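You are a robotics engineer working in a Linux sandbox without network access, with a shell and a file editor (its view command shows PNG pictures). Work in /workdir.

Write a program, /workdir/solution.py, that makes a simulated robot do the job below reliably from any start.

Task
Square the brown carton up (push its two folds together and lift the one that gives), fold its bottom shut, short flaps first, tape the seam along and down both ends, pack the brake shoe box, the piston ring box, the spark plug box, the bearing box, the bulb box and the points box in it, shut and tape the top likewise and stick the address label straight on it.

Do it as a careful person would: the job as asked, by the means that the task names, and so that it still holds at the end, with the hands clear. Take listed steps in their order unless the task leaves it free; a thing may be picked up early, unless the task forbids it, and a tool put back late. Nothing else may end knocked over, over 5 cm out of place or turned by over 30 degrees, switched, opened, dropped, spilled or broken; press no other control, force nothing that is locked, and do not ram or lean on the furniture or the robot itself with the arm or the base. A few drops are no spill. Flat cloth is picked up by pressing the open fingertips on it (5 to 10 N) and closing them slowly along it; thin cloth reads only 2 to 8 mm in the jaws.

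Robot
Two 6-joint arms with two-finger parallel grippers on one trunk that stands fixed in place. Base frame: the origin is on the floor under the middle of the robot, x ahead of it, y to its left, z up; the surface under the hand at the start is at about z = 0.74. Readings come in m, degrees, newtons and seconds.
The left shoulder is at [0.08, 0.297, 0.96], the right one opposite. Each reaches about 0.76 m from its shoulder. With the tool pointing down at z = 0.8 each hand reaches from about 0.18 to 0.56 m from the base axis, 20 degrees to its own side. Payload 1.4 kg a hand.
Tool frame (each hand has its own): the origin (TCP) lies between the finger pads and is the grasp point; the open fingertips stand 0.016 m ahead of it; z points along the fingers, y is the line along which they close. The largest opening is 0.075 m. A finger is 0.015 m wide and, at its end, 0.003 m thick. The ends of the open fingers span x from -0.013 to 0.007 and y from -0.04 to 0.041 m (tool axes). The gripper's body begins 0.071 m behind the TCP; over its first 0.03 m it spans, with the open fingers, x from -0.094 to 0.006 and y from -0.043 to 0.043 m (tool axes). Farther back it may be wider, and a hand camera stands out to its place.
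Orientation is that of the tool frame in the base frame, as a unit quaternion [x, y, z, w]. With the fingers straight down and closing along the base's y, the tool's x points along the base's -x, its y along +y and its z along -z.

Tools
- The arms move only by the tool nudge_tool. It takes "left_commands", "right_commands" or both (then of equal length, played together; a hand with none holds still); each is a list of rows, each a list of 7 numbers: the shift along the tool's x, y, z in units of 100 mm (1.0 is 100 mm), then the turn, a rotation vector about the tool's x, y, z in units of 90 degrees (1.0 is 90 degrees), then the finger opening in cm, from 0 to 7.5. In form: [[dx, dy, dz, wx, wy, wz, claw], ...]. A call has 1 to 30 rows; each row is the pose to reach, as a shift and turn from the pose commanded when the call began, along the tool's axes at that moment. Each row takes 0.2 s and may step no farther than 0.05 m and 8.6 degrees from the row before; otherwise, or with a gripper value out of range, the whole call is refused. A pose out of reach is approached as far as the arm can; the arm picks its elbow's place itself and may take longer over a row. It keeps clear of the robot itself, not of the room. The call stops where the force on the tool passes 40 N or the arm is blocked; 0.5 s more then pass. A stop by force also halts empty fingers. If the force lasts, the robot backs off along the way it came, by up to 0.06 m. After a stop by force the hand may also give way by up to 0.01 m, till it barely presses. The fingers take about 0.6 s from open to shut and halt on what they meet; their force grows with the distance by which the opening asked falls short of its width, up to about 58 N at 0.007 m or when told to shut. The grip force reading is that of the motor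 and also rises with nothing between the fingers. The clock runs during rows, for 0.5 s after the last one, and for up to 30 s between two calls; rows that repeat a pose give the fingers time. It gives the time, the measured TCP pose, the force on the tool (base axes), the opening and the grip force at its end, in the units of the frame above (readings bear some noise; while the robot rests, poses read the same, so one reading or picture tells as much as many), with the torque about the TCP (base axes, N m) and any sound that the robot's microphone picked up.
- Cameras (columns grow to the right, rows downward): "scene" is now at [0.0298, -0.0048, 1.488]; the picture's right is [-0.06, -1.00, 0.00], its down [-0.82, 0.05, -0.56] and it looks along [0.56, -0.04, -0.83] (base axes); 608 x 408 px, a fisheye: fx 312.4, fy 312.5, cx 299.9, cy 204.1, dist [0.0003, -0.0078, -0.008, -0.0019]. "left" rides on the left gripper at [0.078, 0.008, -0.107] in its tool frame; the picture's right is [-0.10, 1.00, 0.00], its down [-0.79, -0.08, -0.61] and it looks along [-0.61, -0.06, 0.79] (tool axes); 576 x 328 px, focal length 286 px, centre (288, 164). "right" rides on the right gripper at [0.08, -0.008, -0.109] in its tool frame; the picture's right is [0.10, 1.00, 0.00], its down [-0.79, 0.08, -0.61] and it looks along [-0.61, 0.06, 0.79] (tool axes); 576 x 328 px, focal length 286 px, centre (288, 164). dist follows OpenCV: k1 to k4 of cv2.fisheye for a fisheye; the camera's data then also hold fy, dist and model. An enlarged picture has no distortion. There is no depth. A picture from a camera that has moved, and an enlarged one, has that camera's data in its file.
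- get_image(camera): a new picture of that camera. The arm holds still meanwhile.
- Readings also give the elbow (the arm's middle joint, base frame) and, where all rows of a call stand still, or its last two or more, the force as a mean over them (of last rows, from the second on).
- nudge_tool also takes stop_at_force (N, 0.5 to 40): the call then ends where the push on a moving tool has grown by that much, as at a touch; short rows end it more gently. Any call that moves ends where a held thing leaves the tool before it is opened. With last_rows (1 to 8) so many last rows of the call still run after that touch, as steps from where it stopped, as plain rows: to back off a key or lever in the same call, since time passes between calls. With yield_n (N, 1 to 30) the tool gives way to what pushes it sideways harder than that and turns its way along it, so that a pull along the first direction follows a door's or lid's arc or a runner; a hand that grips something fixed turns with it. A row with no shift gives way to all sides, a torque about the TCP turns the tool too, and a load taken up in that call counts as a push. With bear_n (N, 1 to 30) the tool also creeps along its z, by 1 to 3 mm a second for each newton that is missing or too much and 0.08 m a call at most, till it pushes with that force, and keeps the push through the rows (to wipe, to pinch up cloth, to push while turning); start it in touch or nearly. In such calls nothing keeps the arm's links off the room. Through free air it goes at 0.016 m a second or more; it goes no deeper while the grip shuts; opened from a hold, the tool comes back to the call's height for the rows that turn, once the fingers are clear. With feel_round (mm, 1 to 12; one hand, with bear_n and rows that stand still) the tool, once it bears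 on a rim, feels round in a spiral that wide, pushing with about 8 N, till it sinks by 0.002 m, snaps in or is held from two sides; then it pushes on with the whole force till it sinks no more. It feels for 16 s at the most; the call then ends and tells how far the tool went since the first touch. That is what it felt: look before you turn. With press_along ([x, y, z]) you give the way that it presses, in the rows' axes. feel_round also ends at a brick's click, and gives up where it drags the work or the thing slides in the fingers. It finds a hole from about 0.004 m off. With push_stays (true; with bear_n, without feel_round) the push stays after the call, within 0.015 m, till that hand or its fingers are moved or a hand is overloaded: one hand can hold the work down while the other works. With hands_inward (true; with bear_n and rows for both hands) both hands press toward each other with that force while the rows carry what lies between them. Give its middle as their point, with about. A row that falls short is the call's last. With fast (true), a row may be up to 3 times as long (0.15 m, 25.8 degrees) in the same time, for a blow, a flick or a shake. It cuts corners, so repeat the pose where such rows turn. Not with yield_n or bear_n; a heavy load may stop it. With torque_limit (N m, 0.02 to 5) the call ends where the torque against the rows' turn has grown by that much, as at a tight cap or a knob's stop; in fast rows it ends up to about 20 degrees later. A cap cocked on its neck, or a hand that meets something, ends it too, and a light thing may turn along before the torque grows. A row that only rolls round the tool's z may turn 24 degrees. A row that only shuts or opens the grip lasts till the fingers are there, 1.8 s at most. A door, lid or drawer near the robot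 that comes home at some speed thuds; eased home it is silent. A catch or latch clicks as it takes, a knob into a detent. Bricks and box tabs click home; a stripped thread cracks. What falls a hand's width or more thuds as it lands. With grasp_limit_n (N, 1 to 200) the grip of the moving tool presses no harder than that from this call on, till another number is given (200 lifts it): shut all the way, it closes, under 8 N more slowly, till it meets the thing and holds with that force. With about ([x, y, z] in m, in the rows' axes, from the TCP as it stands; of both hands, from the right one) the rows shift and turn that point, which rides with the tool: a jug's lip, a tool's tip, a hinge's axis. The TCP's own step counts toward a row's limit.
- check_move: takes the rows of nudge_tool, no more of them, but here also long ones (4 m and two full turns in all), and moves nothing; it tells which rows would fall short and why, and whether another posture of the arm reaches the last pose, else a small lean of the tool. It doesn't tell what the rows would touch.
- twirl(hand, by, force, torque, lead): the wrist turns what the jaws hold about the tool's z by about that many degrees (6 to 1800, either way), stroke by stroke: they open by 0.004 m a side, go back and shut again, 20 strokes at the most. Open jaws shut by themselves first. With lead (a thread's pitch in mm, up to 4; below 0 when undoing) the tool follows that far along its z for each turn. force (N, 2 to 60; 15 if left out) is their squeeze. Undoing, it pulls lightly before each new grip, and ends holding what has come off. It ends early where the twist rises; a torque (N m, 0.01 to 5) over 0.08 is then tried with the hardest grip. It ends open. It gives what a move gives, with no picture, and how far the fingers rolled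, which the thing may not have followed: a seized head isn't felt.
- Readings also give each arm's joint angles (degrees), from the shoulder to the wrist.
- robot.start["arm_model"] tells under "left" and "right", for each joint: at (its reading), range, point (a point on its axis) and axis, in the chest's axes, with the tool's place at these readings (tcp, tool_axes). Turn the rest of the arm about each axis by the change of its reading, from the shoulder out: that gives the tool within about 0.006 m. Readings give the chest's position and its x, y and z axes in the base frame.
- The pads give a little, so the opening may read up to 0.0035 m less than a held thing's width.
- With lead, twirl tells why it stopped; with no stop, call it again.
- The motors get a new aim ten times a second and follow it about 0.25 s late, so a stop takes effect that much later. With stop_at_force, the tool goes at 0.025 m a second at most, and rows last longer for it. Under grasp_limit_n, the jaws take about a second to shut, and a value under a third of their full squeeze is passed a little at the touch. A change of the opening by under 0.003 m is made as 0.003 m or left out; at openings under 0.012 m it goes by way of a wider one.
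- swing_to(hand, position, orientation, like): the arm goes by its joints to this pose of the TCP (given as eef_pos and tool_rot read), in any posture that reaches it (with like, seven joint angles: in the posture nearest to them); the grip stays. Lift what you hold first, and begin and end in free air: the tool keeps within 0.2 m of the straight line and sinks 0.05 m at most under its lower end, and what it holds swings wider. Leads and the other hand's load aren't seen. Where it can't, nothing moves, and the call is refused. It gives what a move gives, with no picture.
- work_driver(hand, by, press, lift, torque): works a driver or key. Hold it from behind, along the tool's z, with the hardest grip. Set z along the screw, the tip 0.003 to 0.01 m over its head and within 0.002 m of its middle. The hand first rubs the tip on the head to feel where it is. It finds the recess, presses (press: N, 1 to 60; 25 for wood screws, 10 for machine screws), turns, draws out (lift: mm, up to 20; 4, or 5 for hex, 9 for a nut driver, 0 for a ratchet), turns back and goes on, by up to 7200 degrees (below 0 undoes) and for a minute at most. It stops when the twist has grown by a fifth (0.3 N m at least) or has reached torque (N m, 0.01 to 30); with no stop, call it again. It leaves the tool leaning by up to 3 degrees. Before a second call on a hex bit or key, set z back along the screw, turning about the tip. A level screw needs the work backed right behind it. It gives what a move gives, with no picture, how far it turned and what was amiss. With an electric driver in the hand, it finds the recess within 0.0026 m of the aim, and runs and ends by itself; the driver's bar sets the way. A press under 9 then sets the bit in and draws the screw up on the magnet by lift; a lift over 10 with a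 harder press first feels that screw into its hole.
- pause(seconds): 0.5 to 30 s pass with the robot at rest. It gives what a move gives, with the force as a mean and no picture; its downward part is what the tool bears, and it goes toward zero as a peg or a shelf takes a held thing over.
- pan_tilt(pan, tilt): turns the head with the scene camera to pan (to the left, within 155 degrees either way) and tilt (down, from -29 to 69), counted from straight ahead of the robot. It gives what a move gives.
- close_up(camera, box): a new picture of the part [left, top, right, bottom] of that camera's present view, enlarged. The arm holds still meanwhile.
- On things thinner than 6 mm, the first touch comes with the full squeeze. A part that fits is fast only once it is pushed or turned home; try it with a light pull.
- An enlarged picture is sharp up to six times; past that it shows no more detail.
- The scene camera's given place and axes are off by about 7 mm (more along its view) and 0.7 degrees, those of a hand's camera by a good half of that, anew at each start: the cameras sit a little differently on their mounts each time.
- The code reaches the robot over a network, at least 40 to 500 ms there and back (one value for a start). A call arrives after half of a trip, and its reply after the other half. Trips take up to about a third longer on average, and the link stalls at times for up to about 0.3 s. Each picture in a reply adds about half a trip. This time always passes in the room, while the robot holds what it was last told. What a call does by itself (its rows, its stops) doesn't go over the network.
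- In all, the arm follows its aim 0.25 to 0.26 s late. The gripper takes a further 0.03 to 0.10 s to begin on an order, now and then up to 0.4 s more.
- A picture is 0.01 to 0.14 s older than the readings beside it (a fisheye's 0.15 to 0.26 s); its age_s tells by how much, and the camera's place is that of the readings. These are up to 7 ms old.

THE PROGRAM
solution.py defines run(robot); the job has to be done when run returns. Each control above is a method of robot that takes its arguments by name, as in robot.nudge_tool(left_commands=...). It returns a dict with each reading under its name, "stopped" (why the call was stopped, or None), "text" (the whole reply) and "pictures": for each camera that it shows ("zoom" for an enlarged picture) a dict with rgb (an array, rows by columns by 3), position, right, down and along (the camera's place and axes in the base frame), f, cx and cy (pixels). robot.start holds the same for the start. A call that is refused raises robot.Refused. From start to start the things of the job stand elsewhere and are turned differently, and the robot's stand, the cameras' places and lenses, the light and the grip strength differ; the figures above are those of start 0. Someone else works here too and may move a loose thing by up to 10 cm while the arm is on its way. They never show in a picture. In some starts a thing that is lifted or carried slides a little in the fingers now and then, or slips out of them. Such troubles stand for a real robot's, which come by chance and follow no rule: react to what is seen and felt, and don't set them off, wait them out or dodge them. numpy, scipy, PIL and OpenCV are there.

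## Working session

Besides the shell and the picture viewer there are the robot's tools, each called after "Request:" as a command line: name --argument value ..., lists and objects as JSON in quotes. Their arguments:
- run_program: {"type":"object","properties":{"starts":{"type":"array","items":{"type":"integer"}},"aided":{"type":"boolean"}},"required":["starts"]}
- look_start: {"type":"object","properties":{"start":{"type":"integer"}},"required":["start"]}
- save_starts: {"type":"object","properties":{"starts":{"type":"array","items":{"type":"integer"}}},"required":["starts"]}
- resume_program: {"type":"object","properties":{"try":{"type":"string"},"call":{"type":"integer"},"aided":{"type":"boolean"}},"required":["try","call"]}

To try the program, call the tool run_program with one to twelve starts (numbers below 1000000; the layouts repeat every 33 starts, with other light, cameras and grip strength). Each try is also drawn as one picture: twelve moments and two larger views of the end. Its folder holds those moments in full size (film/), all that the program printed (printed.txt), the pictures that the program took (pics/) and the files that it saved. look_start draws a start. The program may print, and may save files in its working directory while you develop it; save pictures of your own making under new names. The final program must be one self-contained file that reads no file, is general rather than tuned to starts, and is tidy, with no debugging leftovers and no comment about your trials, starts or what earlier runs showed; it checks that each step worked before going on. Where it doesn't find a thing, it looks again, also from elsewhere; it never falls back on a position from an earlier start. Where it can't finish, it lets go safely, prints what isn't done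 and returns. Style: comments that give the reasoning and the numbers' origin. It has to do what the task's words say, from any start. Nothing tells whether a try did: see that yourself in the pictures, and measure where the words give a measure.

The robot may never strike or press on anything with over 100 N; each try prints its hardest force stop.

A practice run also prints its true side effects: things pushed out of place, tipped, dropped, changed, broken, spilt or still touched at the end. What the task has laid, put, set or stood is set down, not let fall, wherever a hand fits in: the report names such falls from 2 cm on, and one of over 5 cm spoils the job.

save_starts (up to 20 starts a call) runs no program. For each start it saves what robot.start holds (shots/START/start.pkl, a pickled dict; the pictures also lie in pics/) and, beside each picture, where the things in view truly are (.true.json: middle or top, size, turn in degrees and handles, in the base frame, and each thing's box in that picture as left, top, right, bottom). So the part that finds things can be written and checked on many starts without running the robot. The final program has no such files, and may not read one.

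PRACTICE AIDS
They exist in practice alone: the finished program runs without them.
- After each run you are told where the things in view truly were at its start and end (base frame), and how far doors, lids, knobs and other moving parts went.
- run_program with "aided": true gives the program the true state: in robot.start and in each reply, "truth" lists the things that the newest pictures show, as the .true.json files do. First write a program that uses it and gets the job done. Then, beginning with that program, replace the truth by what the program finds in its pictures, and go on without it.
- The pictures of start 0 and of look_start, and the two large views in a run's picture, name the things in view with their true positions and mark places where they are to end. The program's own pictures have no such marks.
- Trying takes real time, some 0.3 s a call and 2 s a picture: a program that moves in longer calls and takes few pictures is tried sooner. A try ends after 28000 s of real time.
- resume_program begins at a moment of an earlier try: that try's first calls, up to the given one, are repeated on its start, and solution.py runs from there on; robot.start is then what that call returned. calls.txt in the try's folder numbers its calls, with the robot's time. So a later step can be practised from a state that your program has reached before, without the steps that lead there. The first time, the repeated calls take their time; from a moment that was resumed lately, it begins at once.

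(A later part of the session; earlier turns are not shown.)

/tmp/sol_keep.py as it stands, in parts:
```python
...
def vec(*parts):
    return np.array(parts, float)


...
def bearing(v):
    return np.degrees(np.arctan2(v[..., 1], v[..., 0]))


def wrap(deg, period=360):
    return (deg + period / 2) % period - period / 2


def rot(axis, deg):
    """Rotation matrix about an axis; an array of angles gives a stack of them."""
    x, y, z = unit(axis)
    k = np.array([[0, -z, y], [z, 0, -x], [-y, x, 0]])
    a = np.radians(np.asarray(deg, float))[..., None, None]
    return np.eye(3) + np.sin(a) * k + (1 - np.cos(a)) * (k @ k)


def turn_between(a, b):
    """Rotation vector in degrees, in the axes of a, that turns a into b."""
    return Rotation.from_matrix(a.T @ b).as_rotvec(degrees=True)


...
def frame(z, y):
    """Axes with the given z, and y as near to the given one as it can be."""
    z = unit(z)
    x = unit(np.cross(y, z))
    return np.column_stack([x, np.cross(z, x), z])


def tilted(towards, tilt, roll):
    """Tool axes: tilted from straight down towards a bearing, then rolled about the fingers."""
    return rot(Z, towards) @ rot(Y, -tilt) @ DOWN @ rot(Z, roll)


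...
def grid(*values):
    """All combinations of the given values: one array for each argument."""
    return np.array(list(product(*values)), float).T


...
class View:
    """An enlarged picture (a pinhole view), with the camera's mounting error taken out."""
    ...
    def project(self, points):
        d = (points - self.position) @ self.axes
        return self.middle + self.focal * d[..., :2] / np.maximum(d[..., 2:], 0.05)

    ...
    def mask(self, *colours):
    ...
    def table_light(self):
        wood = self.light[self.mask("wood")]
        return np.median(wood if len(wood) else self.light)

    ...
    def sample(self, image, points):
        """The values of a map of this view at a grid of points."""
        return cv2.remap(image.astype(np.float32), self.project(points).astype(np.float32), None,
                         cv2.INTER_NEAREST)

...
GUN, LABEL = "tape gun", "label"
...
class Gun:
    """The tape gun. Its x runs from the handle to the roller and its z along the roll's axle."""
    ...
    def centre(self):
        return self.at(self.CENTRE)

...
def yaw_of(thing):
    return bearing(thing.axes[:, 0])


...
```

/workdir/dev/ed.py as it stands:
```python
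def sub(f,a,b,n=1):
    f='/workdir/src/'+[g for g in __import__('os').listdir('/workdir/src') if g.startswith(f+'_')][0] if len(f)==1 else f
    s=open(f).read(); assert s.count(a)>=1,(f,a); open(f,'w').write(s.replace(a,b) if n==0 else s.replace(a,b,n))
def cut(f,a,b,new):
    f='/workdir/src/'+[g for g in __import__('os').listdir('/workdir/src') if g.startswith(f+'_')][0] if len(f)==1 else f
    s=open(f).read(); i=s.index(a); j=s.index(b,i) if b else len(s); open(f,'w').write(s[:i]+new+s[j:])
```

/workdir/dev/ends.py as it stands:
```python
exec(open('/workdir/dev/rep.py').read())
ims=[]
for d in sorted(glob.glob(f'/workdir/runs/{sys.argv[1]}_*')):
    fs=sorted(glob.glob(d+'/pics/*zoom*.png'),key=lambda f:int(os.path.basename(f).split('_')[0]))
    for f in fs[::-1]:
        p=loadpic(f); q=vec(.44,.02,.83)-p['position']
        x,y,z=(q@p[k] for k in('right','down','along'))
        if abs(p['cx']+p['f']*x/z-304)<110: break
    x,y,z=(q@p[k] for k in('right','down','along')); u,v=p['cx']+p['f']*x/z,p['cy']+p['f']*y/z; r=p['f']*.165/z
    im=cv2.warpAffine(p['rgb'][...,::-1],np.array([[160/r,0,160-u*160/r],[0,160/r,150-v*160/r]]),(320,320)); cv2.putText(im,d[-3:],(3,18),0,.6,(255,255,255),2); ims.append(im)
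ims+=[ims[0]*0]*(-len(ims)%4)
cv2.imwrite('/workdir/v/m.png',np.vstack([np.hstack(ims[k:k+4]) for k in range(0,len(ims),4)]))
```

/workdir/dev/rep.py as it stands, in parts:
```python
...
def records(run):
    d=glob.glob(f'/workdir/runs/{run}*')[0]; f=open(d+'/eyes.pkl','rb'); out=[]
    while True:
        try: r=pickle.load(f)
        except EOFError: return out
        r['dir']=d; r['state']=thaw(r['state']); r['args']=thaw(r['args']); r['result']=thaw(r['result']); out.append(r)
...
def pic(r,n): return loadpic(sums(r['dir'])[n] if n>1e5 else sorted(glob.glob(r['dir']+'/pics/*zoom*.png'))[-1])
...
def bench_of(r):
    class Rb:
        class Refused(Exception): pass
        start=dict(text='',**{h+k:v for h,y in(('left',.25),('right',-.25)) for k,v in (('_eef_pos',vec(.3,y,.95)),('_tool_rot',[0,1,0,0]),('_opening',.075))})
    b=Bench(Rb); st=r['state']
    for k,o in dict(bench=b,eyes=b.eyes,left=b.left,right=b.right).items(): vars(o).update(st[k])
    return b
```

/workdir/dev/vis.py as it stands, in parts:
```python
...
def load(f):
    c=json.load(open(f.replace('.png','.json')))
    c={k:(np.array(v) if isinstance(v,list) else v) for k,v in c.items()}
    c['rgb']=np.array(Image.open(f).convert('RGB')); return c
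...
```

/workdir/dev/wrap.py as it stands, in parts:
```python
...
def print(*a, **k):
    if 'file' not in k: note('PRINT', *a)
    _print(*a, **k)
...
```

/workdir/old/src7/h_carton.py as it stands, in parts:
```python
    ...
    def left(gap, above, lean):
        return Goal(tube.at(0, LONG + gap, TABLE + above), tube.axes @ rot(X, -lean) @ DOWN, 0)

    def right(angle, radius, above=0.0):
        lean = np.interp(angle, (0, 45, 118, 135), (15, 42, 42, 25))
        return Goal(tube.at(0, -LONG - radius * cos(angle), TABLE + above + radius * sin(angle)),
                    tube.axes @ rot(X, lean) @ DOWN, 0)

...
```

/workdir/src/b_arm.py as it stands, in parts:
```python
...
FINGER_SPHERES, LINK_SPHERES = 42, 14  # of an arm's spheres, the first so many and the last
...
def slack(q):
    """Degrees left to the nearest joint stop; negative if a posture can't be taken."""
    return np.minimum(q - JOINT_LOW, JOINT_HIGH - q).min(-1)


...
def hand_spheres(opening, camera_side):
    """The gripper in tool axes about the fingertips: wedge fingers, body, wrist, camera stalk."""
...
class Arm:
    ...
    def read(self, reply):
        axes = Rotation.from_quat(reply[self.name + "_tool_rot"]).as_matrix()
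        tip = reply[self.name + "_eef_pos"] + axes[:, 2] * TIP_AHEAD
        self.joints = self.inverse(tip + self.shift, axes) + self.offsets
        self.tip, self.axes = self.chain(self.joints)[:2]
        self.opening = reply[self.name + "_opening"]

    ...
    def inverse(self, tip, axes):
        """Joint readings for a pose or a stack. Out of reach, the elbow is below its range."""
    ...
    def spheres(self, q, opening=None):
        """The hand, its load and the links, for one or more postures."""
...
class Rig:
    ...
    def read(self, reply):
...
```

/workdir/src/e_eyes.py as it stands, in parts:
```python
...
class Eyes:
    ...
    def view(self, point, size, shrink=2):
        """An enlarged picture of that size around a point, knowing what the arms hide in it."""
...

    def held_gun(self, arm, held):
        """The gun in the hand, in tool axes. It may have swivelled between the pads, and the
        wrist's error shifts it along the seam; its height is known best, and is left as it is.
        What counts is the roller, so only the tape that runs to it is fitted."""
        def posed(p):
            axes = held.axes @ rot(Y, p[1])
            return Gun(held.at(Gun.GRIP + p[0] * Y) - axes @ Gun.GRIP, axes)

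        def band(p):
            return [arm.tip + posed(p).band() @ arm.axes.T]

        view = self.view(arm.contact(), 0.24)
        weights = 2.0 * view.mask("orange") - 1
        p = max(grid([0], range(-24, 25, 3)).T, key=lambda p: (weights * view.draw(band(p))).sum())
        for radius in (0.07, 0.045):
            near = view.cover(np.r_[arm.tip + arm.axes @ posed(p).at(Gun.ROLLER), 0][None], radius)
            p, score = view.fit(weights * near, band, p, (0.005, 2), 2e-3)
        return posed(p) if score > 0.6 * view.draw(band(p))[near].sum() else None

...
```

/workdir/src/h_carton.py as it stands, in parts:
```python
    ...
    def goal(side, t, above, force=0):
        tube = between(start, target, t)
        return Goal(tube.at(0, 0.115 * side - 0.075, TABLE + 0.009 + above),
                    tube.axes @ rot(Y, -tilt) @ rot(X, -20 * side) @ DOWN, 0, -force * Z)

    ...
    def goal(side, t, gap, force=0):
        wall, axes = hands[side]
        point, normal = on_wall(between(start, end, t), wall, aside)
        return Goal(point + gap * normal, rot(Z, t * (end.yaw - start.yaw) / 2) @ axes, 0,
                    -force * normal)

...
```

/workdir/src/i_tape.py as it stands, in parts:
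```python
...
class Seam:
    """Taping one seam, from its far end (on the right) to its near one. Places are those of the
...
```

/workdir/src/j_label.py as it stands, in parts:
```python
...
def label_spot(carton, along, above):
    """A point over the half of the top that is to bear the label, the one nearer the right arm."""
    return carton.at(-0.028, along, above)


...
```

```bash
cd /workdir; python dev/ends.py 145; sed -n '/def label/,$p' src/e_eyes.py; grep -a "=====\|PRINT\|OFFSET . spa" runs/145_start177/log.txt | cut -c1-150; for s in 178 181; do n=$(grep -a "===== 13" runs/145_start$s/log.txt | awk '{print $1}'); dev/m 145_start$s $n 2000 | sed -n '/^[0-9]* label (/,/===== 14/p' | grep -av "^[0-9]* l " | cut -c1-100; done
```

```text
    def label(self, near, height, size=0.3):
        """The label lying level at a height: a patch of its size, brighter than the carton."""
        view = self.view(vec(near[0], near[1], height), size)
        paper = (view.mask("grey") | view.white) & (view.draw(self.card.parts()) == 0)
        found = [(0, None)]

        def posed(p):
            return Block(vec(p[0], p[1], height), rot(Z, p[2]), LABEL_HALF)

        for level in (0.5, 0.7, 0.9):  # log brightness above the table; the paper has 0.9 to 1.2
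            bright = paper & (view.light > view.table_light() + level)
            bright = cv2.morphologyEx(bright.astype(np.uint8), cv2.MORPH_CLOSE,
                                      view.brush(near, 0.008)) > 0  # wider than the print
            for patch in view.patches(bright, 0.004, most=0.014):
                points = view.locate(patch, height)
                x, y, _ = points.mean(0)
                if y < self.wall + 0.04 or not 0 < x - self.edge < 0.55:  # the walls are pale too
                    continue
                p, score = view.fit(2.0 * bright - 1, lambda p: [posed(p).corners()],
                                    (x, y, long_way(points)), (0.003, 0.003, 3))
                found.append((score / max(len(patch), view.draw([posed(p).corners()]).sum()),
                              posed(p)))
        quality, label = max(found, key=lambda f: f[0])
        return label if quality > 0.75 else None


  0    0.0 ===== 0 looking over the table real 0
 84  111.8 ===== 1 making room real 100
144  185.4 OFFSET l spa [ 1. -1.] y1 q0.96 [-10.  41.  87.  53.  90.  25.]
219  288.6 ===== 2 squaring the carton real 268
261  374.8 ===== 3 standing it on its top real 345
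282  415.1 ===== 4 folding the short bottom flaps real 381
304  447.7 ===== 5 folding the long bottom flaps real 409
346  530.5 ===== 6 taping the bottom real 475
468  736.8 ===== 7 laying the carton down real 701
499  804.5 ===== 8 standing it upright real 758
516  835.4 ===== 9 packing the boxes real 787
528  843.0 OFFSET l spa [ 3. -0.] y1 q0.96 [-31.  16. 126.  17.  90.  -3.]
534  853.3 PRINT the spark plug box is not in the hand; trying again
551  867.7 OFFSET l spa [ 0. -1.] y1 q0.95 [-33.  32. 101.  26.  89.  -6.]
559  882.5 PRINT stopped in row 18 (left hand): the held thing left the tool; the commanded pose is now the measured one; trying again
591  897.5 PRINT the spark plug box is not to be seen; moving the carton aside
615  945.5 OFFSET l spa [20. -3.] y3 q0.83 [17. 64. 43. 63. 93. 13.]
662 1022.9 OFFSET l spa [ 5. -2.] y1 q0.97 [ -3.  19. 122.  19.  89.  -5.]
852 1296.5 ===== 10 folding the short top flaps real 1194
881 1345.7 ===== 11 folding the long top flaps real 1238
920 1429.9 ===== 12 taping the top real 1311
1016 1599.1 PRINT a pose was out of reach; trying again
1027 1611.8 PRINT a pose was out of reach; trying again
1031 1615.4 PRINT a pose was out of reach; trying again
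1048 1643.4 ===== 12 taping the top real 1544
1146 1797.4 ===== 13 sticking on the label real 1756
1204 1917.7 ===== 14 putting the tape gun back real 1875
1227 1955.8 PRINT Done.
862 label (array([.522, -.499, .815]), 16)
863 carton Carton [.427 .029 63. 2.625 90. 90. 90. 90.] 
863 > slide_stroke
867 carton Carton [.427 .029 62. 2.25 90. 90. 90. 90.] 
871 carton Carton [.428 .03 26.5 2.25 90. 90. 90. 90.] 
871 > slide_stroke
874 carton Carton [.429 .03 26.75 2.438 90. 90. 90. 90.] 
878 carton Carton [.43 .03 -9.5 2.062 90. 90. 90. 90.] 
879 label (array([.522, -.499, .815]), 16)
881 r [.452 -.519 .819] e[2 0 4] o29.9 
882 r [.452 -.519 .816] e[1 1 1] o29.9 
883 r [.48 -.513 .817] e[-4 -3 2] o22.1 
884 r [.483 -.511 .815] e[0 -1 0] o22.1 
885 r [.494 -.513 .832] e[10 -3 17] r5 
886 r [.388 -.528 .931] e[3 0 -4] 
888 label None
888 > lay_label
889 carton Carton [.429 .03 -9.5 2.25 90. 90. 90. 90.] 
891 r [.453 0. .939] e[0 0 1] 
892 carton Carton [.429 .029 170.5 1.5 90. 90. 90. 90.] 
893 r [.45 -.015 .864] e[2 9 11] r3 
896 r [.45 -.017 .861] e[2 7 8] o10.1 
897 r [.444 -.052 .855] e[1 6 -2] o10.1 
898 r [.434 -.119 .887] e[2 3 -6] o10.1 
902 carton Carton [.43 .029 171. 2.625 90. 90. 90. 90.] 
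903 label (array([.449, .028, .847]), 87)
908 carton None 
910 carton Carton [.43 .028 171. 2.25 90. 90. 90. 90.] 
922 label (array([.45 , .028, .847]), 88)
922 ===== 14 putting the tape gun back real 1739
869 label (array([.591, -.423, .815]), 0)
870 carton Carton [.427 .034 56.25 2.25 90. 90. 90. 90.] 
870 > slide_stroke
874 carton Carton [.427 .034 55.25 2.625 90. 90. 90. 90.] 
878 carton Carton [.424 .028 92.125 3. 90. 90. 90. 90.] 
878 > slide_stroke
882 carton Carton [.423 .028 92.125 3.188 90. 90. 90. 90.] 
886 carton Carton [.432 .029 126.75 3. 90. 90. 90. 90.] 
887 label (array([.592, -.423, .815]), 0)
889 r [.518 -.424 .821] e[2 -1 6] o30.0 
890 r [.517 -.424 .816] e[1 0 1] o30.0 
891 r [.548 -.424 .815] e[-3 0 0] o21.9 
892 r [.551 -.423 .815] e[-1 0 0] o21.9 
893 r [.561 -.425 .831] e[10 -2 16] r3 
894 r [.455 -.424 .932] e[4 0 -3] 
896 label None
896 > lay_label
897 carton Carton [.432 .028 126.75 3. 90. 90. 90. 90.] 
899 r [.429 -.009 .94] e[0 0 2] 
900 r [.429 -.008 .938] e[0 0 0] 
901 carton Carton [.432 .028 126.75 2.812 90. 90. 90. 90.] 
902 r [.413 -.019 .864] e[4 4 11] r3 
905 r [.411 -.019 .862] e[2 5 9] o10.3 
906 r [.384 -.04 .86] e[3 5 3] o10.3 
907 r [.33 -.081 .891] e[1 2 -2] o10.3 
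911 carton Carton [.431 .029 126.5 3.562 90. 90. 90. 90.] 
912 label (array([.442, .01 , .847]), 42)
916 carton Carton [.432 .029 126.5 3.188 90. 90. 90. 90.] 
925 label (array([.441, .009, .847]), 41)
925 ===== 14 putting the tape gun back real 1498
```

View /workdir/v/m.png

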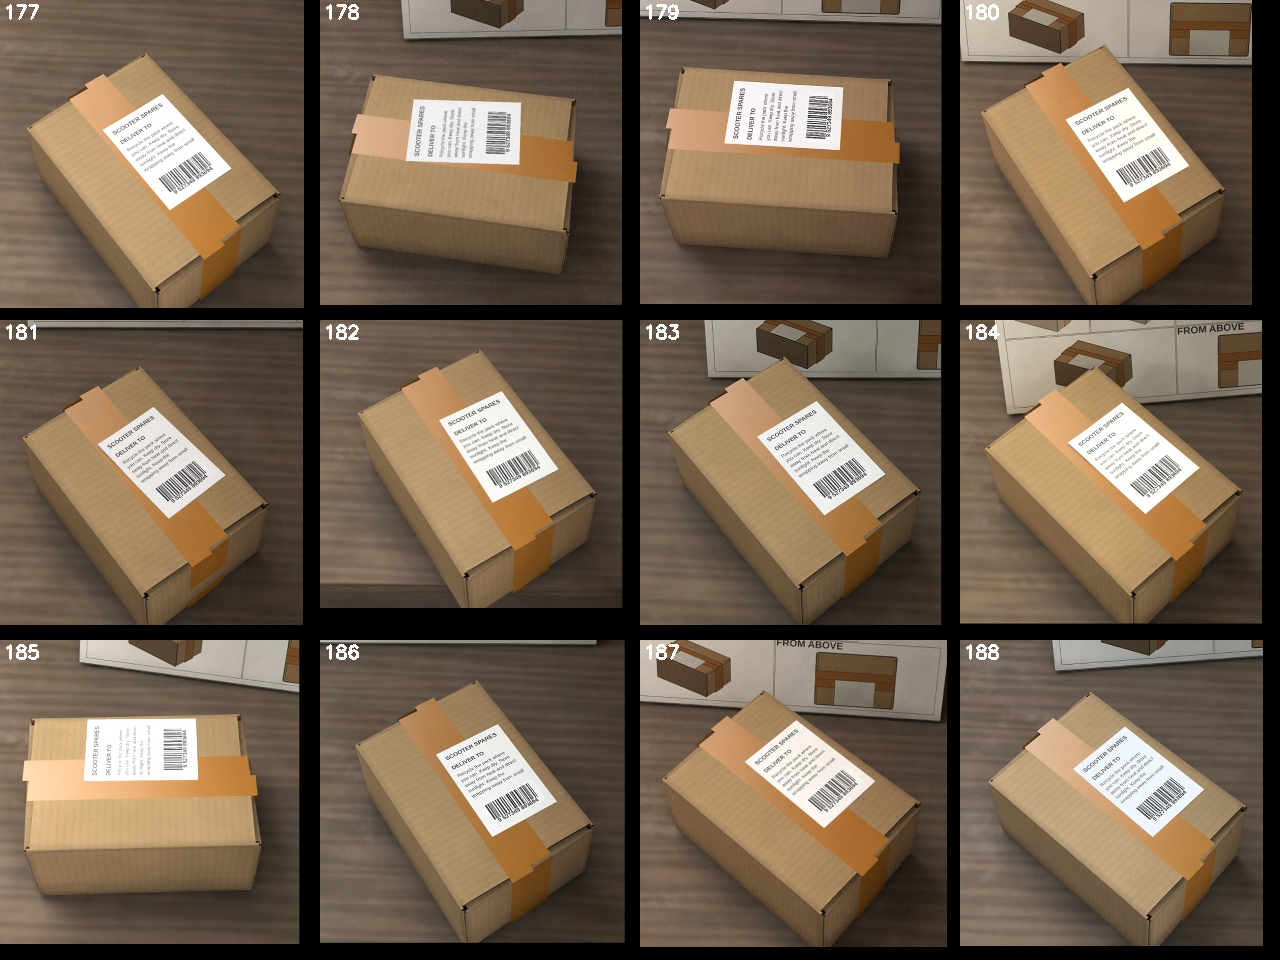

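```bash
cd /workdir/dev; cat > s_.py <<'E'
exec(open('/workdir/dev/rep.py').read())
rows=[]
for d in sorted(glob.glob('/workdir/runs/1[34]*_start*')):
    run=os.path.basename(d)
    if run<'135' or not os.path.exists(d+'/eyes.pkl') or 'Done.' not in open(d+'/printed.txt').read(): continue
    rs=records(run); ls=[r for r in rs if r['name']=='label' and r['result']]
    if not ls or ls[-1]['result'].centre[2]<0.84: continue
    l=ls[-1]['result']; c=ls[-1]['state']['bench']['carton']; f=ls[-1]['state']['bench']['label']
    h=[r for r in rs if r['state']['right']['load'] and r['state']['right']['load'].name==LABEL][-1]['state']['right']['load'].thing.axes
    g=h.T; m=g@frame(X,Z).T; swing=np.degrees(np.arctan2(m[1,0],m[1,1]))
    o=(l.centre-c.centre)@c.axes
    rows.append((int(run.split('start')[1]),int(run.split('start')[1])%33,swing,yaw_of(f),*f.centre[:2]*1e3,wrap(yaw_of(l)-c.yaw,90),c.skew,o[0]*1e3,o[1]*1e3))
R=np.array(rows); np.save('/tmp/lab.npy',R)
np.set_printoptions(precision=1)
print(len(R),'err mean/std',R[:,6].mean(),R[:,6].std(),'off',R[:,8].mean(),R[:,8].std()); print(np.sort(R[:,6]))
print(R[(abs(R[:,6])>3)|(R[:,8]<-35)])
A=np.c_[R[:,2:6],np.ones(len(R))]; k=np.linalg.lstsq(A,R[:,6],rcond=None)[0]; print((k*100),(R[:,6]-A@k).std())
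E
python s_.py; cd ..; dev/m 145_start177 1008 1032 | cut -c1-170
```

```text
71 err mean/std -0.2314929941962639 2.271948956614762 off -25.50707009763646 3.7591090199443298
[-4.2 -3.5 -3.4 -3.3 -2.9 -2.9 -2.8 -2.7 -2.5 -2.5 -2.3 -2.3 -2.2 -2.1 -2.1 -2.  -1.9 -1.8 -1.7 -1.7 -1.6 -1.6 -1.5 -1.5 -1.3 -1.3 -1.2 -1.2 -1.2 -1.1 -1.  -0.7 -0.7 -0.6 -0.6 -0.5 -0.4 -0.4 -0.4
 -0.3 -0.3 -0.3 -0.2 -0.1  0.1  0.1  0.2  0.3  0.3  0.4  0.5  0.7  0.8  0.9  1.   1.1  1.2  1.2  1.6  1.7  1.7  2.3  2.4  2.4  2.5  2.7  3.4  4.7  5.3  6.8  7.5]
[[ 106.     7.   -10.    -5.2  651.8 -497.9    5.3    1.9  -16.    10.8]
 [ 103.     4.     0.    -0.1  642.3 -328.1   -4.2    1.7  -26.     7.6]
 [  95.    29.   -50.    16.9  600.1 -491.3   -3.4   -0.4  -33.9    8.5]
 [ 132.     0.    -5.    -6.6  531.1 -439.4   -3.5    1.7  -28.6    7.8]
 [ 136.     4.     0.     0.1  640.6 -328.1   -3.3    2.4  -27.7    6.7]
 [ 145.    13.   -50.    16.2  521.3 -498.5    7.5    2.4  -17.1   -2.3]
 [ 161.    29.   -45.    16.3  594.2 -486.5   -2.9    0.6  -38.2    3.3]
 [ 173.     8.   -65.     8.7  452.4 -392.2    3.4    3.8  -22.3   -0.7]
 [ 178.    13.   -50.    16.2  522.3 -498.8    6.8    2.6  -19.9   -2.1]
 [ 181.    16.    -5.     0.1  591.6 -423.2    4.7    3.6  -22.4    3.7]]
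[  -4.2   -2.7    0.1   -0.4 -341.1] 2.1414755311172327
1008 l [.372 .163 .885] e[-3 1 -1] 
1010 l [.428 .098 .844] e[2 4 -2] F17 
1011 ! heard: rip
1011 r [.404 .045 .883] e[-5 3 -2] F8 o21.8 
1012 ! heard: rip
1012 r [.379 .057 .88] e[-11 1 -3] F8 o21.8 
1013 ! heard: rip
1013 r [.358 .065 .876] e[-13 -3 -4] F8 o21.8 
1014 ! heard: rip
1014 r [.348 .074 .871] e[-5 -7 -5] F8 o21.8 
1015 ! heard: rip
1015 r [.33 .095 .867] e[-4 1 -8] F8 o21.8 
1016 ! right hand out of reach, approached as far as the arm can: row 1 (row 1: the arm would meet the other arm; short by .015 m 
1016 r [.33 .095 .867] e[0 0 0] o21.8 
1016 PRINT a pose was out of reach; trying again
1017 l [.428 .096 .848] e[0 -2 5] r [.33 .095 .867] e[0 0 0] o21.8 
1018 l [.422 .11 .871] e[-4 -3 -5] 
1019 l [.421 .125 .903] e[-4 -3 -7] 
1020 l [.422 .14 .936] e[-2 -2 -8] 
1021 l [.422 .156 .968] e[-1 -1 -9] 
1022 ! heard: rip
1022 r [.321 .101 .871] e[-9 6 -17] o21.8 
1023 r [.307 .107 .874] e[-23 12 -33] r5 o21.8 
1024 r [.303 .11 .887] e[-27 15 -40] r7 o21.8 
1025 ! left hand out of reach, approached as far as the arm can: row 3 (row 3: the arm would meet the other arm; short by .009 m a
1026 carton Carton [.42 .036 55.25 3.375 85. 90. 90. 90.] 
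1027 ! right hand out of reach, approached as far as the arm can: row 1 (row 1: the arm would meet the other arm; short by .018 m 
1027 PRINT a pose was out of reach; trying again
1028 l [.426 .175 1.01] e[0 0 0] r [.303 .11 .887] e[0 0 0] o21.8 
1029 ! left hand out of reach, approached as far as the arm can: row 1 (row 1: the arm would meet the other arm; short by .017 m a
1030 carton Carton [.42 .036 55.25 3.188 87.5 90. 90. 90.] 
1031 ! right hand out of reach, approached as far as the arm can: row 1 (row 1: the arm would meet the other arm; short by .021 m 
1031 PRINT a pose was out of reach; trying again
1032 l [.426 .175 1.01] e[0 0 0] r [.302 .11 .887] e[0 0 0] o21.8 
```

```bash
cd /workdir/dev; cat > lab.py <<'E'
exec(open('/workdir/dev/rep.py').read())
def samples():
  for d in sorted(glob.glob('/workdir/runs/1[34]*_start*')):
    run=os.path.basename(d)
    if run<'135' or not os.path.exists(d+'/eyes.pkl') or 'Done.' not in open(d+'/printed.txt').read(): continue
    rs=records(run); ls=[r for r in rs if r['name']=='label' and r['result']]
    if not ls or ls[-1]['result'].centre[2]<0.84: continue
    l=ls[-1]['result']; c=ls[-1]['state']['bench']['carton']
    r=[r for r in rs if r['state']['right']['load'] and r['state']['right']['load'].name==LABEL][-1]
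    r['pic']=pic(r,r['views'][-1][0]); r['err']=wrap(yaw_of(l)-c.yaw,90); r['off']=((l.centre-c.centre)@c.axes)[0]; r['run']=run
    yield r
if not os.path.exists('/tmp/lab.pkl'): pickle.dump(list(samples()),open('/tmp/lab.pkl','wb'))
S=pickle.load(open('/tmp/lab.pkl','rb'))
E
cat > s_.py <<'E'
exec(open('lab.py').read())
S.sort(key=lambda r:r['err']); ims=[]
for r in S[:4]+S[33:37]+S[-4:]:
    b=bench_of(r); e=r['state']['eyes']; v=View(r['pic'],e['mount'],e['cast'],1); c=v.project(b.right.tip).astype(int)
    im=cv2.warpAffine(r['pic']['rgb'][...,::-1],np.array([[1.3,0,200-1.3*c[0]],[0,1.3,150-1.3*c[1]]]),(300,250)); cv2.putText(im,'%s %.1f'%(r['run'][-3:],r['err']),(3,18),0,.6,(0,255,255),2); ims.append(im)
cv2.imwrite('/workdir/v/m.png',np.vstack([np.hstack(ims[k:k+4]) for k in range(0,len(ims),4)]))
E
time python s_.py; sed -n '/def approach/,/def descend/p' ../src/f_bench.py; sed -n '/    def gaps/,/    def [a-z_]*(/p' ../src/b_arm.py; grep -n "^LABEL_HALF\|LABEL_HALF.*=" ../src/*.py
```

```text
    def approach(self, goals):
        """Bring the hands next to the carton, and make sure that it is still there."""
        before = self.carton
        self.go(goals)
        self.rig.settle(*goals)
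        seen = self.glance_at_carton()
        if not seen or shifted(before, seen):  # or else the hands hide it
            self.rest(*goals)
            if shifted(before, self.see_carton()):
                raise Trouble("the carton has moved")
            self.carton = before
            self.go(goals)
            self.rig.settle(*goals)

    def descend(self, arm, name, goal):
    def gaps(self, arm, q, things, opening):
        """The arm's distances to the table, each of the things, its stand and the other arm."""
        body = arm.spheres(q, opening)
        hand = body[..., :-LINK_SPHERES, :]
        gaps = [body[..., 2] - body[..., 3] - TABLE] + [thing.gap(body) for thing in things]
        gaps.append(STAND.gap(hand[..., :len(hand_spheres(0, arm.side)), :]))
        gaps.append(norm(hand[..., :2]) - hand[..., 3] - 0.09)  # the head's mast
        gaps.append(norm(hand[..., :2] - arm.base[:2]) - hand[..., 3] - 0.075)  # own shoulder
        gaps.append(apart(body, self.other(arm).spheres(self.other(arm).joints)[::2]))
        return np.array([gap.min(-1) for gap in gaps])

    def route(self, arm, start, end, things, opening):
../src/d_things.py:20:LABEL_HALF, LABEL_HEIGHT = vec(0.057, 0.038, 0), 0.815  # its x points from the free end inwards
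real	2m49.244s
user	2m22.145s
sys	0m10.108s
```

View /workdir/v/m.png

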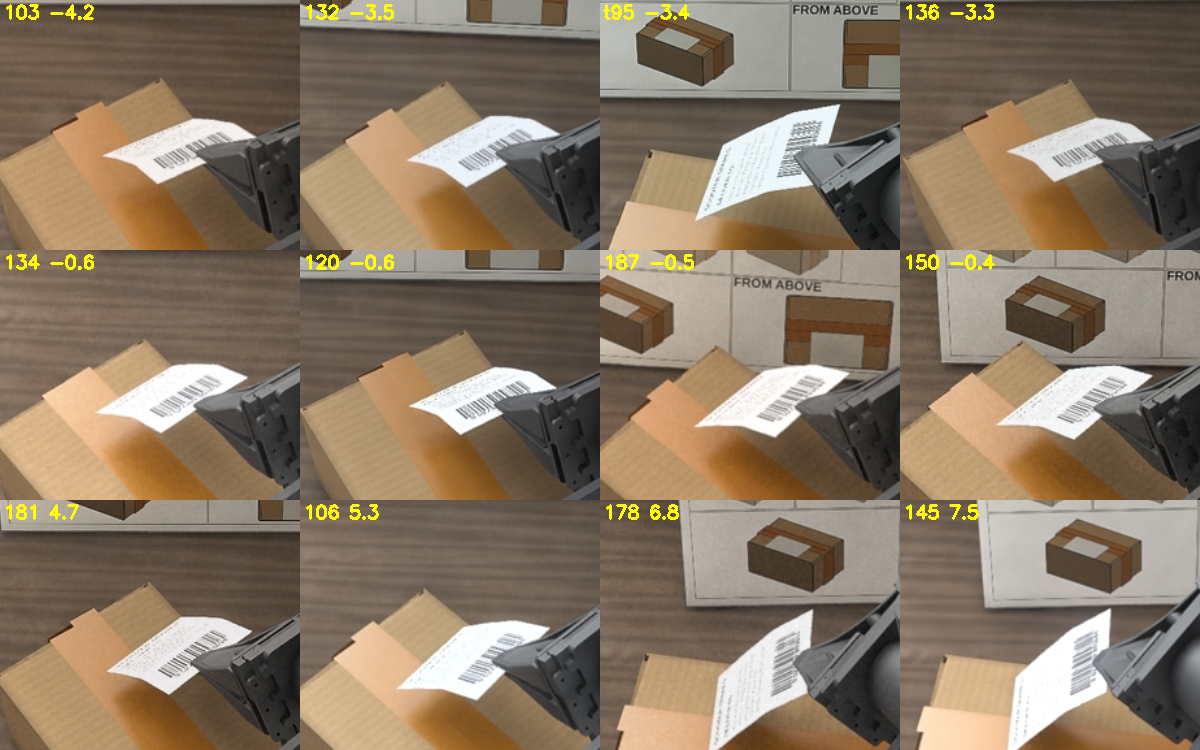

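```bash
cd /workdir/dev; cat > s_.py <<'E'
exec(open('lab.py').read())
rows=[]
for r in S:
    b=bench_of(r); e=r['state']['eyes']; view=View(r['pic'],e['mount'],e['cast'],1); arm=b.right
    axes=arm.aim.axes@arm.load.thing.axes; yaw0=bearing(axes[:,0])
    paper=((view.mask('grey')|view.white)*np.clip((view.light-view.table_light()-0.4)/0.4,0,1))
    turn,back,aside=grid(np.arange(-14,14.1,.5),np.arange(0.004,0.032,0.0005),np.arange(-0.02,0.021,0.001))
    t=np.linspace(-1,1,25)*0.036; s=np.linspace(0.002,0.014,4)
    def rim(o): return np.r_[np.c_[0*t-o,t,0*t],np.c_[s,0*s+0.038+o,0*s],np.c_[s,0*s-0.038-o,0*s]]
    best=(-1,)
    for tu in np.arange(-14,14.1,.5):
        back,aside=grid(np.arange(0.004,0.032,0.0005),np.arange(-0.02,0.021,0.001))
        def at(o): return view.sample(paper,arm.tip+(np.c_[-back,aside,0*back][:,None]+rim(o))@rot(Z,yaw0+tu).T)
        sc=sum(at(-o)-at(o) for o in (0.0005,0.0015)).mean(1)/2
        k=sc.argmax(); best=max(best,(sc[k],tu,back[k]*1e3,aside[k]*1e3))
    g=arm.load.thing.axes.T; m=g@frame(X,Z).T; swing=np.degrees(np.arctan2(m[1,0],m[1,1]))
    rows.append((r['err'],r['off']*1e3,*best,swing,int(r['run'].split('start')[1])))
R=np.array(rows); np.set_printoptions(precision=2); np.save('/tmp/lab2.npy',R); R=R[np.argsort(R[:,0])]
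print(np.r_[R[:6],R[-8:]]); print(np.sort(R[:,2])[:8])
for cols in ([3],[3,6],[3,5,6],[3,4,5,6]):
  A=np.c_[R[:,cols],np.ones(len(R))]
  for j in (0,1):
    k=np.linalg.lstsq(A,R[:,j],rcond=None)[0]; res=R[:,j]-A@k; print(cols,j,k,res.std().round(2),abs(res).max().round(1))
E
time python s_.py
```

```text
[[ -4.2  -26.03   0.45  -4.5   10.5    1.     0.   103.  ]
 [ -3.52 -28.56   0.46  -1.    10.     0.    -5.   132.  ]
 [ -3.43 -33.89   0.41  -5.    15.5  -11.   -50.    95.  ]
 [ -3.26 -27.67   0.49  -1.5    8.5    2.     0.   136.  ]
 [ -2.87 -38.23   0.46  -3.5   12.5  -15.   -45.   161.  ]
 [ -2.87 -31.45   0.43  -2.    13.    -8.   -50.   128.  ]
 [  2.43 -25.68   0.55   2.5    8.5    3.     0.   142.  ]
 [  2.5  -27.97   0.38  -0.5   12.5   -5.   -55.   119.  ]
 [  2.72 -22.46   0.34   2.5   10.5   -4.   -65.   140.  ]
 [  3.45 -22.29   0.29   0.5    9.5   -3.   -65.   173.  ]
 [  4.75 -22.41   0.53   6.5   11.5    3.    -5.   181.  ]
 [  5.34 -16.04   0.49   5.5   13.5    7.   -10.   106.  ]
 [  6.79 -19.88   0.44   5.     6.    -1.   -50.   178.  ]
 [  7.47 -17.05   0.47   5.5    5.     0.   -50.   145.  ]]
[0.   0.29 0.34 0.37 0.38 0.39 0.4  0.41]
[3] 0 [ 0.46 -0.47] 1.77 6.0
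[3] 1 [  0.56 -25.8 ] 3.33 10.5
[3, 6] 0 [ 0.49 -0.04 -1.22] 1.55 6.9
[3, 6] 1 [  0.54   0.02 -25.42] 3.3 10.0
[3, 5, 6] 0 [ 0.45  0.25 -0.08 -1.69] 1.26 2.8
[3, 5, 6] 1 [  0.45   0.66  -0.08 -26.67] 2.25 6.2
[3, 4, 5, 6] 0 [ 0.45 -0.06  0.25 -0.08 -1.2 ] 1.25 2.6
[3, 4, 5, 6] 1 [  0.41  -0.39   0.67  -0.09 -23.24] 2.05 5.4
real	0m52.186s
user	0m52.081s
sys	0m0.216s
```

```bash
cd /workdir/dev; grep -a "^ *1016 " ../runs/145_start177/log.txt | head -1 | cut -c1-420; grep -al "meet the other arm" ../runs/1[34]*/log.txt; sed -n '/^def hand_spheres/,/^class /p' ../src/b_arm.py;  sed -n '/    def spheres/,/    def [a-z_]*(/p' ../src/b_arm.py; dev/m 145_start177 920 1000 | grep -a "carton\|held" | cut -c1-150
```

```text
1016 1599.1    !  right hand out of reach, approached as far as the arm can: row 1 (row 1: the arm would meet the other arm; short by 0.015 m and 3.0 degrees)
../runs/134_start90/log.txt
../runs/145_start177/log.txt
def hand_spheres(opening, camera_side):
    """The gripper in tool axes about the fingertips: wedge fingers, body, wrist, camera stalk."""
    spheres = []
    for z, back, thick in ((0, -0.006, 0.003), (-0.012, -0.015, 0.004), (-0.024, -0.025, 0.006),
                           (-0.036, -0.035, 0.01), (-0.049, -0.048, 0.014), (-0.061, -0.07, 0.019),
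                           (-0.072, -0.094, 0.023)):
        spheres += [(x, side * (opening / 2 + thick), z, 0)
                    for x in np.linspace(back, 0.006, 3) for side in (-1, 1)]
    for x, side in product((-0.094, -0.044, 0.006), (-1, 0, 1)):
        spheres += [(x, side * max(0.043, opening / 2 + 0.026), -0.082, 0),
                    (x, side * 0.043, -0.111, 0)]
    spheres += [(-0.044, 0, z, 0.03) for z in (-0.096, -0.126, -0.151)]
    spheres += [(*(CAMERA + 0.008 * camera_side * Y), 0.0135),
                (0.05, 0, -0.14, 0.007), (0.02, 0, -0.14, 0.007)]
    return np.array(spheres)


@dataclass
class Goal:
    def spheres(self, q, opening=None):
        """The hand, its load and the links, for one or more postures."""
        tip, axes, points, hinges = self.chain(q)
        hand = hand_spheres(self.aim.jaws if opening is None else opening, self.side)
        if self.load:
            hand = np.vstack([hand, self.load.thing.points()])
        _, shoulder, elbow, cuff, wrist, _ = np.moveaxis(points, -2, 0)
        bend = elbow + 0.06 * np.cross(unit(cuff - elbow), hinges[..., 2, :])  # the forearm's kink
        links = [wrist, wrist + hinges[..., 4, :] * self.side * 0.05, cuff, elbow]
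        links += [lerp(a, b, t) for a, b in ((cuff, bend), (elbow, shoulder))
                  for t in (0.2, 0.4, 0.6, 0.8, 1)]
        centres = np.concatenate([tip[..., None, :] + hand[:, :3] @ np.swapaxes(axes, -1, -2),
                                  np.stack(links, -2)], -2)
        radii = np.r_[hand[:, 3], 0.035, 0.035, [0.046] * 7, [0.05] * 5]
        return np.concatenate([centres, centres[..., :1] * 0 + radii[:, None]], -1)

    def contact(self, pose=None):bash: dev/m: No such file or directory
```

```bash
cd /workdir/dev; cat > e_.py <<'E'
exec(open('/workdir/dev/ed.py').read())
sub('e','''        return label if quality > 0.75 else None
''','''        return label if quality > 0.75 else None

    def held_label(self, arm):
        """How far the label in the hand is turned from where it should be, and how far to the left
        it is; None if it is not made out. It droops, so only the rim of its near end tells."""
        view = self.view(arm.tip, 0.35, shrink=1)
        paper = view.mask("grey") | view.white
        paper = paper * np.clip((view.light - view.table_light() - 0.4) / 0.4, 0, 1)
        turn, back, aside = grid(range(-12, 13), np.arange(0.002, 0.022, 0.0007),
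                                 np.arange(-0.02, 0.015, 0.001))
        axes = rot(Z, bearing(arm.aim.axes @ arm.load.thing.axes[:, 0]) + turn).swapaxes(1, 2)

        def rim(out):
            points = np.c_[grid([-out], np.linspace(-0.036, 0.036, 25), [0]),
                           grid((0.002, 0.006, 0.01, 0.014), vec(-1, 1) * (0.038 + out), [0])].T
            points = points + (np.outer(aside, Y) - np.outer(back, X))[:, None]
            return view.sample(paper, arm.tip + points @ axes).mean(1)

        contrast = np.mean([rim(-out) - rim(out) for out in (0.0005, 0.0015)], 0)
        best = contrast.argmax()
        return (turn[best], aside[best]) if contrast[best] > 0.25 else None
''')
E
python e_.py; cat > s_.py <<'E'
exec(open('lab.py').read())
rows=[]
for r in S:
    b=bench_of(r); e=r['state']['eyes']; view=View(r['pic'],e['mount'],e['cast'],1); arm=b.right
    b.eyes.view=lambda *a,**k:view
    h=b.eyes.held_label(arm)
    if not h: print('none',r['run'],r['name'],arm.tip); continue
    g=arm.load.thing.axes.T; m=g@frame(X,Z).T; swing=np.degrees(np.arctan2(m[1,0],m[1,1]))
    sw=wrap(bearing(arm.aim.axes[:,2])-bearing(arm.aim.axes@arm.load.thing.axes[:,0]))
    rows.append((r['err'],r['off']*1e3,h[0],h[1]*1e3,sw,swing,int(r['run'].split('start')[1])))
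R=np.array(rows); np.set_printoptions(precision=3); print(R[::12])
for cols in ([2],[2,4],[2,3,4]):
  A=np.c_[R[:,cols],np.ones(len(R))]
  for j in (0,1):
    k=np.linalg.lstsq(A,R[:,j],rcond=None)[0]; res=R[:,j]-A@k; print(cols,j,k,res.std().round(2),abs(res).max().round(1))
E
time python s_.py
cat > s2.py <<'E'
exec(open('/workdir/dev/rep.py').read())
for run,n in (('145_start177',1000),('145_start183',500),('145_start182',500)):
    rs=[r for r in records(run) if r['name']=='held_gun' and r['n']<n]; r=rs[-1]; b=bench_of(r); held=r['result']; c=b.carton
    b.right.load=replace(b.right.load,thing=held,contact=held.at(Gun.ROLLER)); seam=Seam(b); print(run,c.centre,c.yaw,held.at(Gun.ROLLER),turn_between(r['args'][1].axes,held.axes))
    path=[(0.015,11),(0.04,27),(0.065,43),(0.1,43),(0.13,46),(0.13,54),(0.2,33)]
    Q=[b.right.inverse(g.tip,g.axes) for g in (seam.goal(a,0.02 if a<.12 else -0.03,l) for a,l in path)]
    ql=b.left.inverse(c.at(.052,.03,.003),tilted(-85,49,-118)); L=b.left.spheres(ql,0)
    for p,q in zip(path,Q):
        Rr=b.right.spheres(q,0.022); D_=cdist(Rr[:,:3],L[:,:3])-Rr[:,3:]-L[:,3]; nh=len(hand_spheres(0,1)); Dg=D_[nh:-LINK_SPHERES].min(); D_[nh:-LINK_SPHERES]=1
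        i,j=np.unravel_index(D_.argmin(),D_.shape); print(' ',p,'gun %.0f arm %.0f'%(Dg*1e3,D_.min()*1e3),i if i<nh else i-len(Rr),j if j<nh else j-len(L),Rr[i],L[j],q.round())
E
python s2.py
```

```text
none 135_start131 carton [ 0.501 -0.302  1.134]
[[ -2.24  -26.862   0.      2.      0.     -0.    103.   ]
 [ -3.434 -33.894  -6.    -11.    -53.995 -50.     95.   ]
 [  2.428 -25.679   3.      3.      0.      0.    142.   ]
 [ -2.104 -28.328   2.      0.      0.      0.    147.   ]
 [ -0.652 -23.223   0.      2.     -5.769  -5.    167.   ]
 [  0.66  -24.539  -1.     -3.    -61.111 -55.    179.   ]]
[2] 0 [ 0.659 -0.488] 1.47 4.0
[2] 1 [  0.823 -25.793] 3.08 10.0
[2, 4] 0 [ 0.719 -0.045 -1.39 ] 1.08 2.6
[2, 4] 1 [  0.81    0.01  -25.602] 3.07 9.7
[2, 3, 4] 0 [ 0.644  0.096 -0.055 -1.537] 1.06 2.4
[2, 3, 4] 1 [  0.079   0.931  -0.089 -27.031] 2.17 5.1
145_start177 [0.421 0.034 0.   ] 55.75 [0.138 0.057 0.113] [ 0.  29.5  0. ]
  (0.015, 11) gun 25 arm 138 37 -9 [0.398 0.087 1.157 0.   ] [0.368 0.26  1.102 0.046] [ 43.  18.  76.  39.  87. -16.]
  (0.04, 27) gun 23 arm 75 37 -8 [0.311 0.146 1.137 0.   ] [0.335 0.265 1.142 0.046] [ 60.  15.  83.  33. 110. -16.]
  (0.065, 43) gun 30 arm 43 46 -5 [0.219 0.201 1.094 0.   ] [0.204 0.284 1.132 0.05 ] [ 76.  21.  84.  30. 132. -17.]
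  (0.1, 43) gun 24 arm 20 46 -4 [0.19  0.22  1.094 0.   ] [0.174 0.288 1.089 0.05 ] [ 80.  25.  77.  35. 135. -13.]
  (0.13, 46) gun 23 arm 2 46 -3 [0.155 0.244 1.033 0.   ] [0.143 0.293 1.046 0.05 ] [ 85.  32.  80.  30. 141.  -9.]
  (0.13, 54) gun 13 arm -8 46 -2 [0.131 0.26  1.002 0.   ] [0.113 0.297 1.003 0.05 ] [ 89.  38.  77.  30. 148. -11.]
  (0.2, 33) gun 12 arm -7 37 -4 [0.156 0.252 1.073 0.   ] [0.174 0.288 1.089 0.05 ] [ 86.  32.  71.  40. 132.   1.]
145_start183 [0.434 0.027 0.   ] 59.75 [0.187 0.046 0.029] [0. 0. 0.]
  (0.015, 11) gun 25 arm 136 5 55 [0.428 0.053 1.122 0.   ] [0.444 0.145 1.024 0.   ] [ 39.  -0. 100.   2.  73. -16.]
  (0.04, 27) gun 23 arm 93 5 63 [0.362 0.091 1.114 0.   ] [0.348 0.162 1.036 0.013] [ 56.  -5. 108.  -3.  93. -27.]
  (0.065, 43) gun 35 arm 68 5 63 [0.301 0.127 1.092 0.   ] [0.348 0.162 1.036 0.013] [ 73.  -3. 114. -13. 113. -39.]
  (0.1, 43) gun 32 arm 79 37 -5 [0.168 0.154 1.163 0.   ] [0.183 0.28  1.143 0.05 ] [ 79.  -1. 112. -12. 119. -38.]
  (0.13, 46) gun 33 arm 62 37 -4 [0.132 0.175 1.102 0.   ] [0.156 0.284 1.098 0.05 ] [ 86.   6. 119. -25. 126. -39.]
  (0.13, 54) gun 24 arm 53 37 -3 [0.108 0.189 1.071 0.   ] [0.13  0.288 1.052 0.05 ] [ 90.  11. 119. -32. 131. -47.]
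  (0.2, 33) gun 28 arm 59 19 -4 [0.168 0.176 1.094 0.   ] [0.156 0.284 1.098 0.05 ] [ 88.   5. 111. -14. 125. -25.]
145_start182 [0.451 0.028 0.   ] 59.34999999999998 [0.188 0.047 0.027] [ 0.    -0.375  0.   ]
  (0.015, 11) gun 25 arm 136 5 55 [0.445 0.054 1.123 0.   ] [0.461 0.146 1.024 0.   ] [ 36.   7.  94.   6.  70. -17.]
  (0.04, 27) gun 23 arm 93 5 63 [0.38  0.093 1.115 0.   ] [0.365 0.163 1.036 0.013] [ 51.   0. 105.  -0.  89. -28.]
  (0.065, 43) gun 35 arm 68 5 63 [0.318 0.129 1.093 0.   ] [0.365 0.163 1.036 0.013] [ 67.   1. 112. -10. 108. -41.]
  (0.1, 43) gun 31 arm 81 37 -5 [0.185 0.156 1.163 0.   ] [0.196 0.285 1.14  0.05 ] [ 73.   2. 111. -10. 113. -39.]
  (0.13, 46) gun 32 arm 63 37 -4 [0.15  0.178 1.103 0.   ] [0.168 0.289 1.095 0.05 ] [ 79.   8. 118. -23. 120. -41.]
  (0.13, 54) gun 25 arm 55 37 -3 [0.125 0.192 1.072 0.   ] [0.14  0.293 1.051 0.05 ] [ 84.  13. 119. -30. 126. -49.]
  (0.2, 33) gun 29 arm 61 19 -4 [0.186 0.179 1.095 0.   ] [0.168 0.289 1.095 0.05 ] [ 81.   7. 111. -12. 120. -27.]
real	0m14.662s
user	0m13.783s
sys	0m1.240s
```

```bash
cd /workdir/dev; cat > s_.py <<'E'
exec(open('lab.py').read())
rows=[]
for r in S:
    b=bench_of(r); arm=b.right; c=b.carton; c.yaw=145+wrap(c.yaw-145,180); ax=rot(Z,c.yaw-90)@arm.load.thing.axes.T
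    rows.append([[slack(arm.inverse(label_spot(c,a,h),rot(Z,t)@ax)) for a,h in ((.025,.095),(.05,.01),(.085,.014),(.15,.05))] for t in (-6,0,6)])
R=np.array(rows); print(R.min(0).round(1)); print(np.percentile(R,20,axis=0).round(1))
E
python s_.py; grep -n "def a_held" -A4 wrap.py; grep -ah " held" ../runs/1[34]*/log.txt | head -3; sed -n '/    def back_off/,/^def survey/p' ../src/f_bench.py; sed -n '/    def put_down/,/def back_off/p' ../src/f_bench.py; sed -n '/    def settle/,/    def [a-z_]*(/p;/    def solve/,/    def [a-z_]*(/p' ../src/b_arm.py
```

```text
[[17.  13.3 11.   2.9]
 [21.8 12.3 10.   2.5]
 [26.4 11.8 10.   3.2]]
[[20.7 20.  15.5  4.5]
 [25.4 22.5 15.5  4.7]
 [29.9 23.8 16.6  5.7]]
84:def a_held(s, r, arm, h):
85-    t = D.fresh.get('red tape gun'); w = world(arm, r or h)
86-    c = D.bench.carton; e = ''
87-    if t:
88-        o = vec(*t['centre']); v = (vec(*t['handles'][0]) - o) @ c.axes; lean = np.degrees(np.arctan2(v[1], v[2]) - np.arctan2(0.016, 0.094))
293  518.4 held gun True [ 1.  6. -0.] 
1106 1717.0 held gun True [ 3.  8. -0.] 
279  539.3 held gun True [-6. 16.  0.] 
    def back_off(self):
        """Stop pushing, draw the hands away, put back what they hold, and go to rest."""
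        rig = self.rig
        for arm in self.arms:
            arm.trim = np.zeros(3)
        with suppress(Trouble):
            rig.move({arm: Goal(arm.tip, arm.axes) for arm in self.arms}, hold=2)
        for arm in self.arms:
            self.lost(arm)
            if not arm.load and arm.opening > arm.aim.jaws + 0.002:  # it has hold of the carton
                self.let_go(arm, arm.opening + 0.025)
        for arm, _ in product(self.arms, range(6)):
            if rig.clearance(arm, arm.joints, self.things()) < 0.015:
                away = Z if arm.load and arm.load.name == GUN else Z - arm.axes[:, 2]
                with suppress(Trouble):
                    rig.move({arm: arm.aim.moved(0.02 * away)}, step=0.01)
        for arm in self.arms:
            if not arm.load:
                with suppress(Trouble):  # it may get through once the other one is out of its way
                    self.rest(arm)
        for arm in self.arms:
            if arm.load and arm.load.source:
                self.carton = self.glance_at_carton() or self.carton
                self.put_down(arm, arm.load.source, anyhow=True)
        self.rest()
        if rig.adrift:
            for arm in self.arms:
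                rig.anchor(arm)
        rig.adrift = False

    def attempt(self, action, *args, tries=5):
        """Do action(bench, *args); after trouble, back off and begin it anew."""
        troubled = False
        for left in reversed(range(tries)):
            try:
                if troubled:
                    self.back_off()
                return action(self, *args)
            except (Trouble, self.rig.robot.Refused) as trouble:
                if not left:
                    raise Trouble(trouble) from trouble
                print(f"{trouble}; trying again")
                troubled = True


def survey(bench):
    def put_down(self, arm, place, anyhow=False):
        rig, load, goal = self.rig, arm.load, arm.holding(place)
        self.go({arm: goal.moved(0.07 * Z)})
        self.check_hold(arm)
        rig.move({arm: goal.moved(0.025 * Z)}, step=0.015)
        rig.settle(arm)
        rig.move({arm: goal.moved(0.002 * Z)}, step=0.006, hold=1)
        arm.load = replace(load, weight=0)  # the hand sinks until the table bears the thing
        rig.move({arm: goal.moved(-0.002 * Z)}, hold=1)
        if arm.tip[2] > goal.tip[2] + 0.01 and not anyhow:  # a box may have been moved here
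            arm.load = load
            rig.move({arm: goal.moved(0.08 * Z)}, step=0.012)
            self.rest(arm)
            self.see_boxes()
            if any(self.items[name].gap(place.points()).min() < 0.002 for name in self.boxes()):
                raise Trouble(f"a box lies where the {load.name} is to go")
            return self.put_down(arm, place, anyhow=True)
        self.let_go(arm, min(WIDE, load.width + 0.026))
        self.items[load.name] = place
        rig.move({arm: arm.aim.moved(0.08 * Z)})

    def back_off(self):
    def solve(self, tip, axes):
        """Joint angles within range. If need be the tool leans, so that the tip stays on target."""
        q = self.inverse(tip, axes)
        start = np.clip(q, JOINT_LOW, JOINT_HIGH)
        if np.array_equal(q, start):
            return q

        def miss(joints):
    def settle(self, *arms, within=0.0015):
        """Trim the arms onto their aims; they have to be in free air."""
        for _ in range(4):
            if max(arm.correct() for arm in arms) < within:
                break
            self.move({arm: arm.aim for arm in arms}, hold=1)

    def grip(self, arms, force):
```

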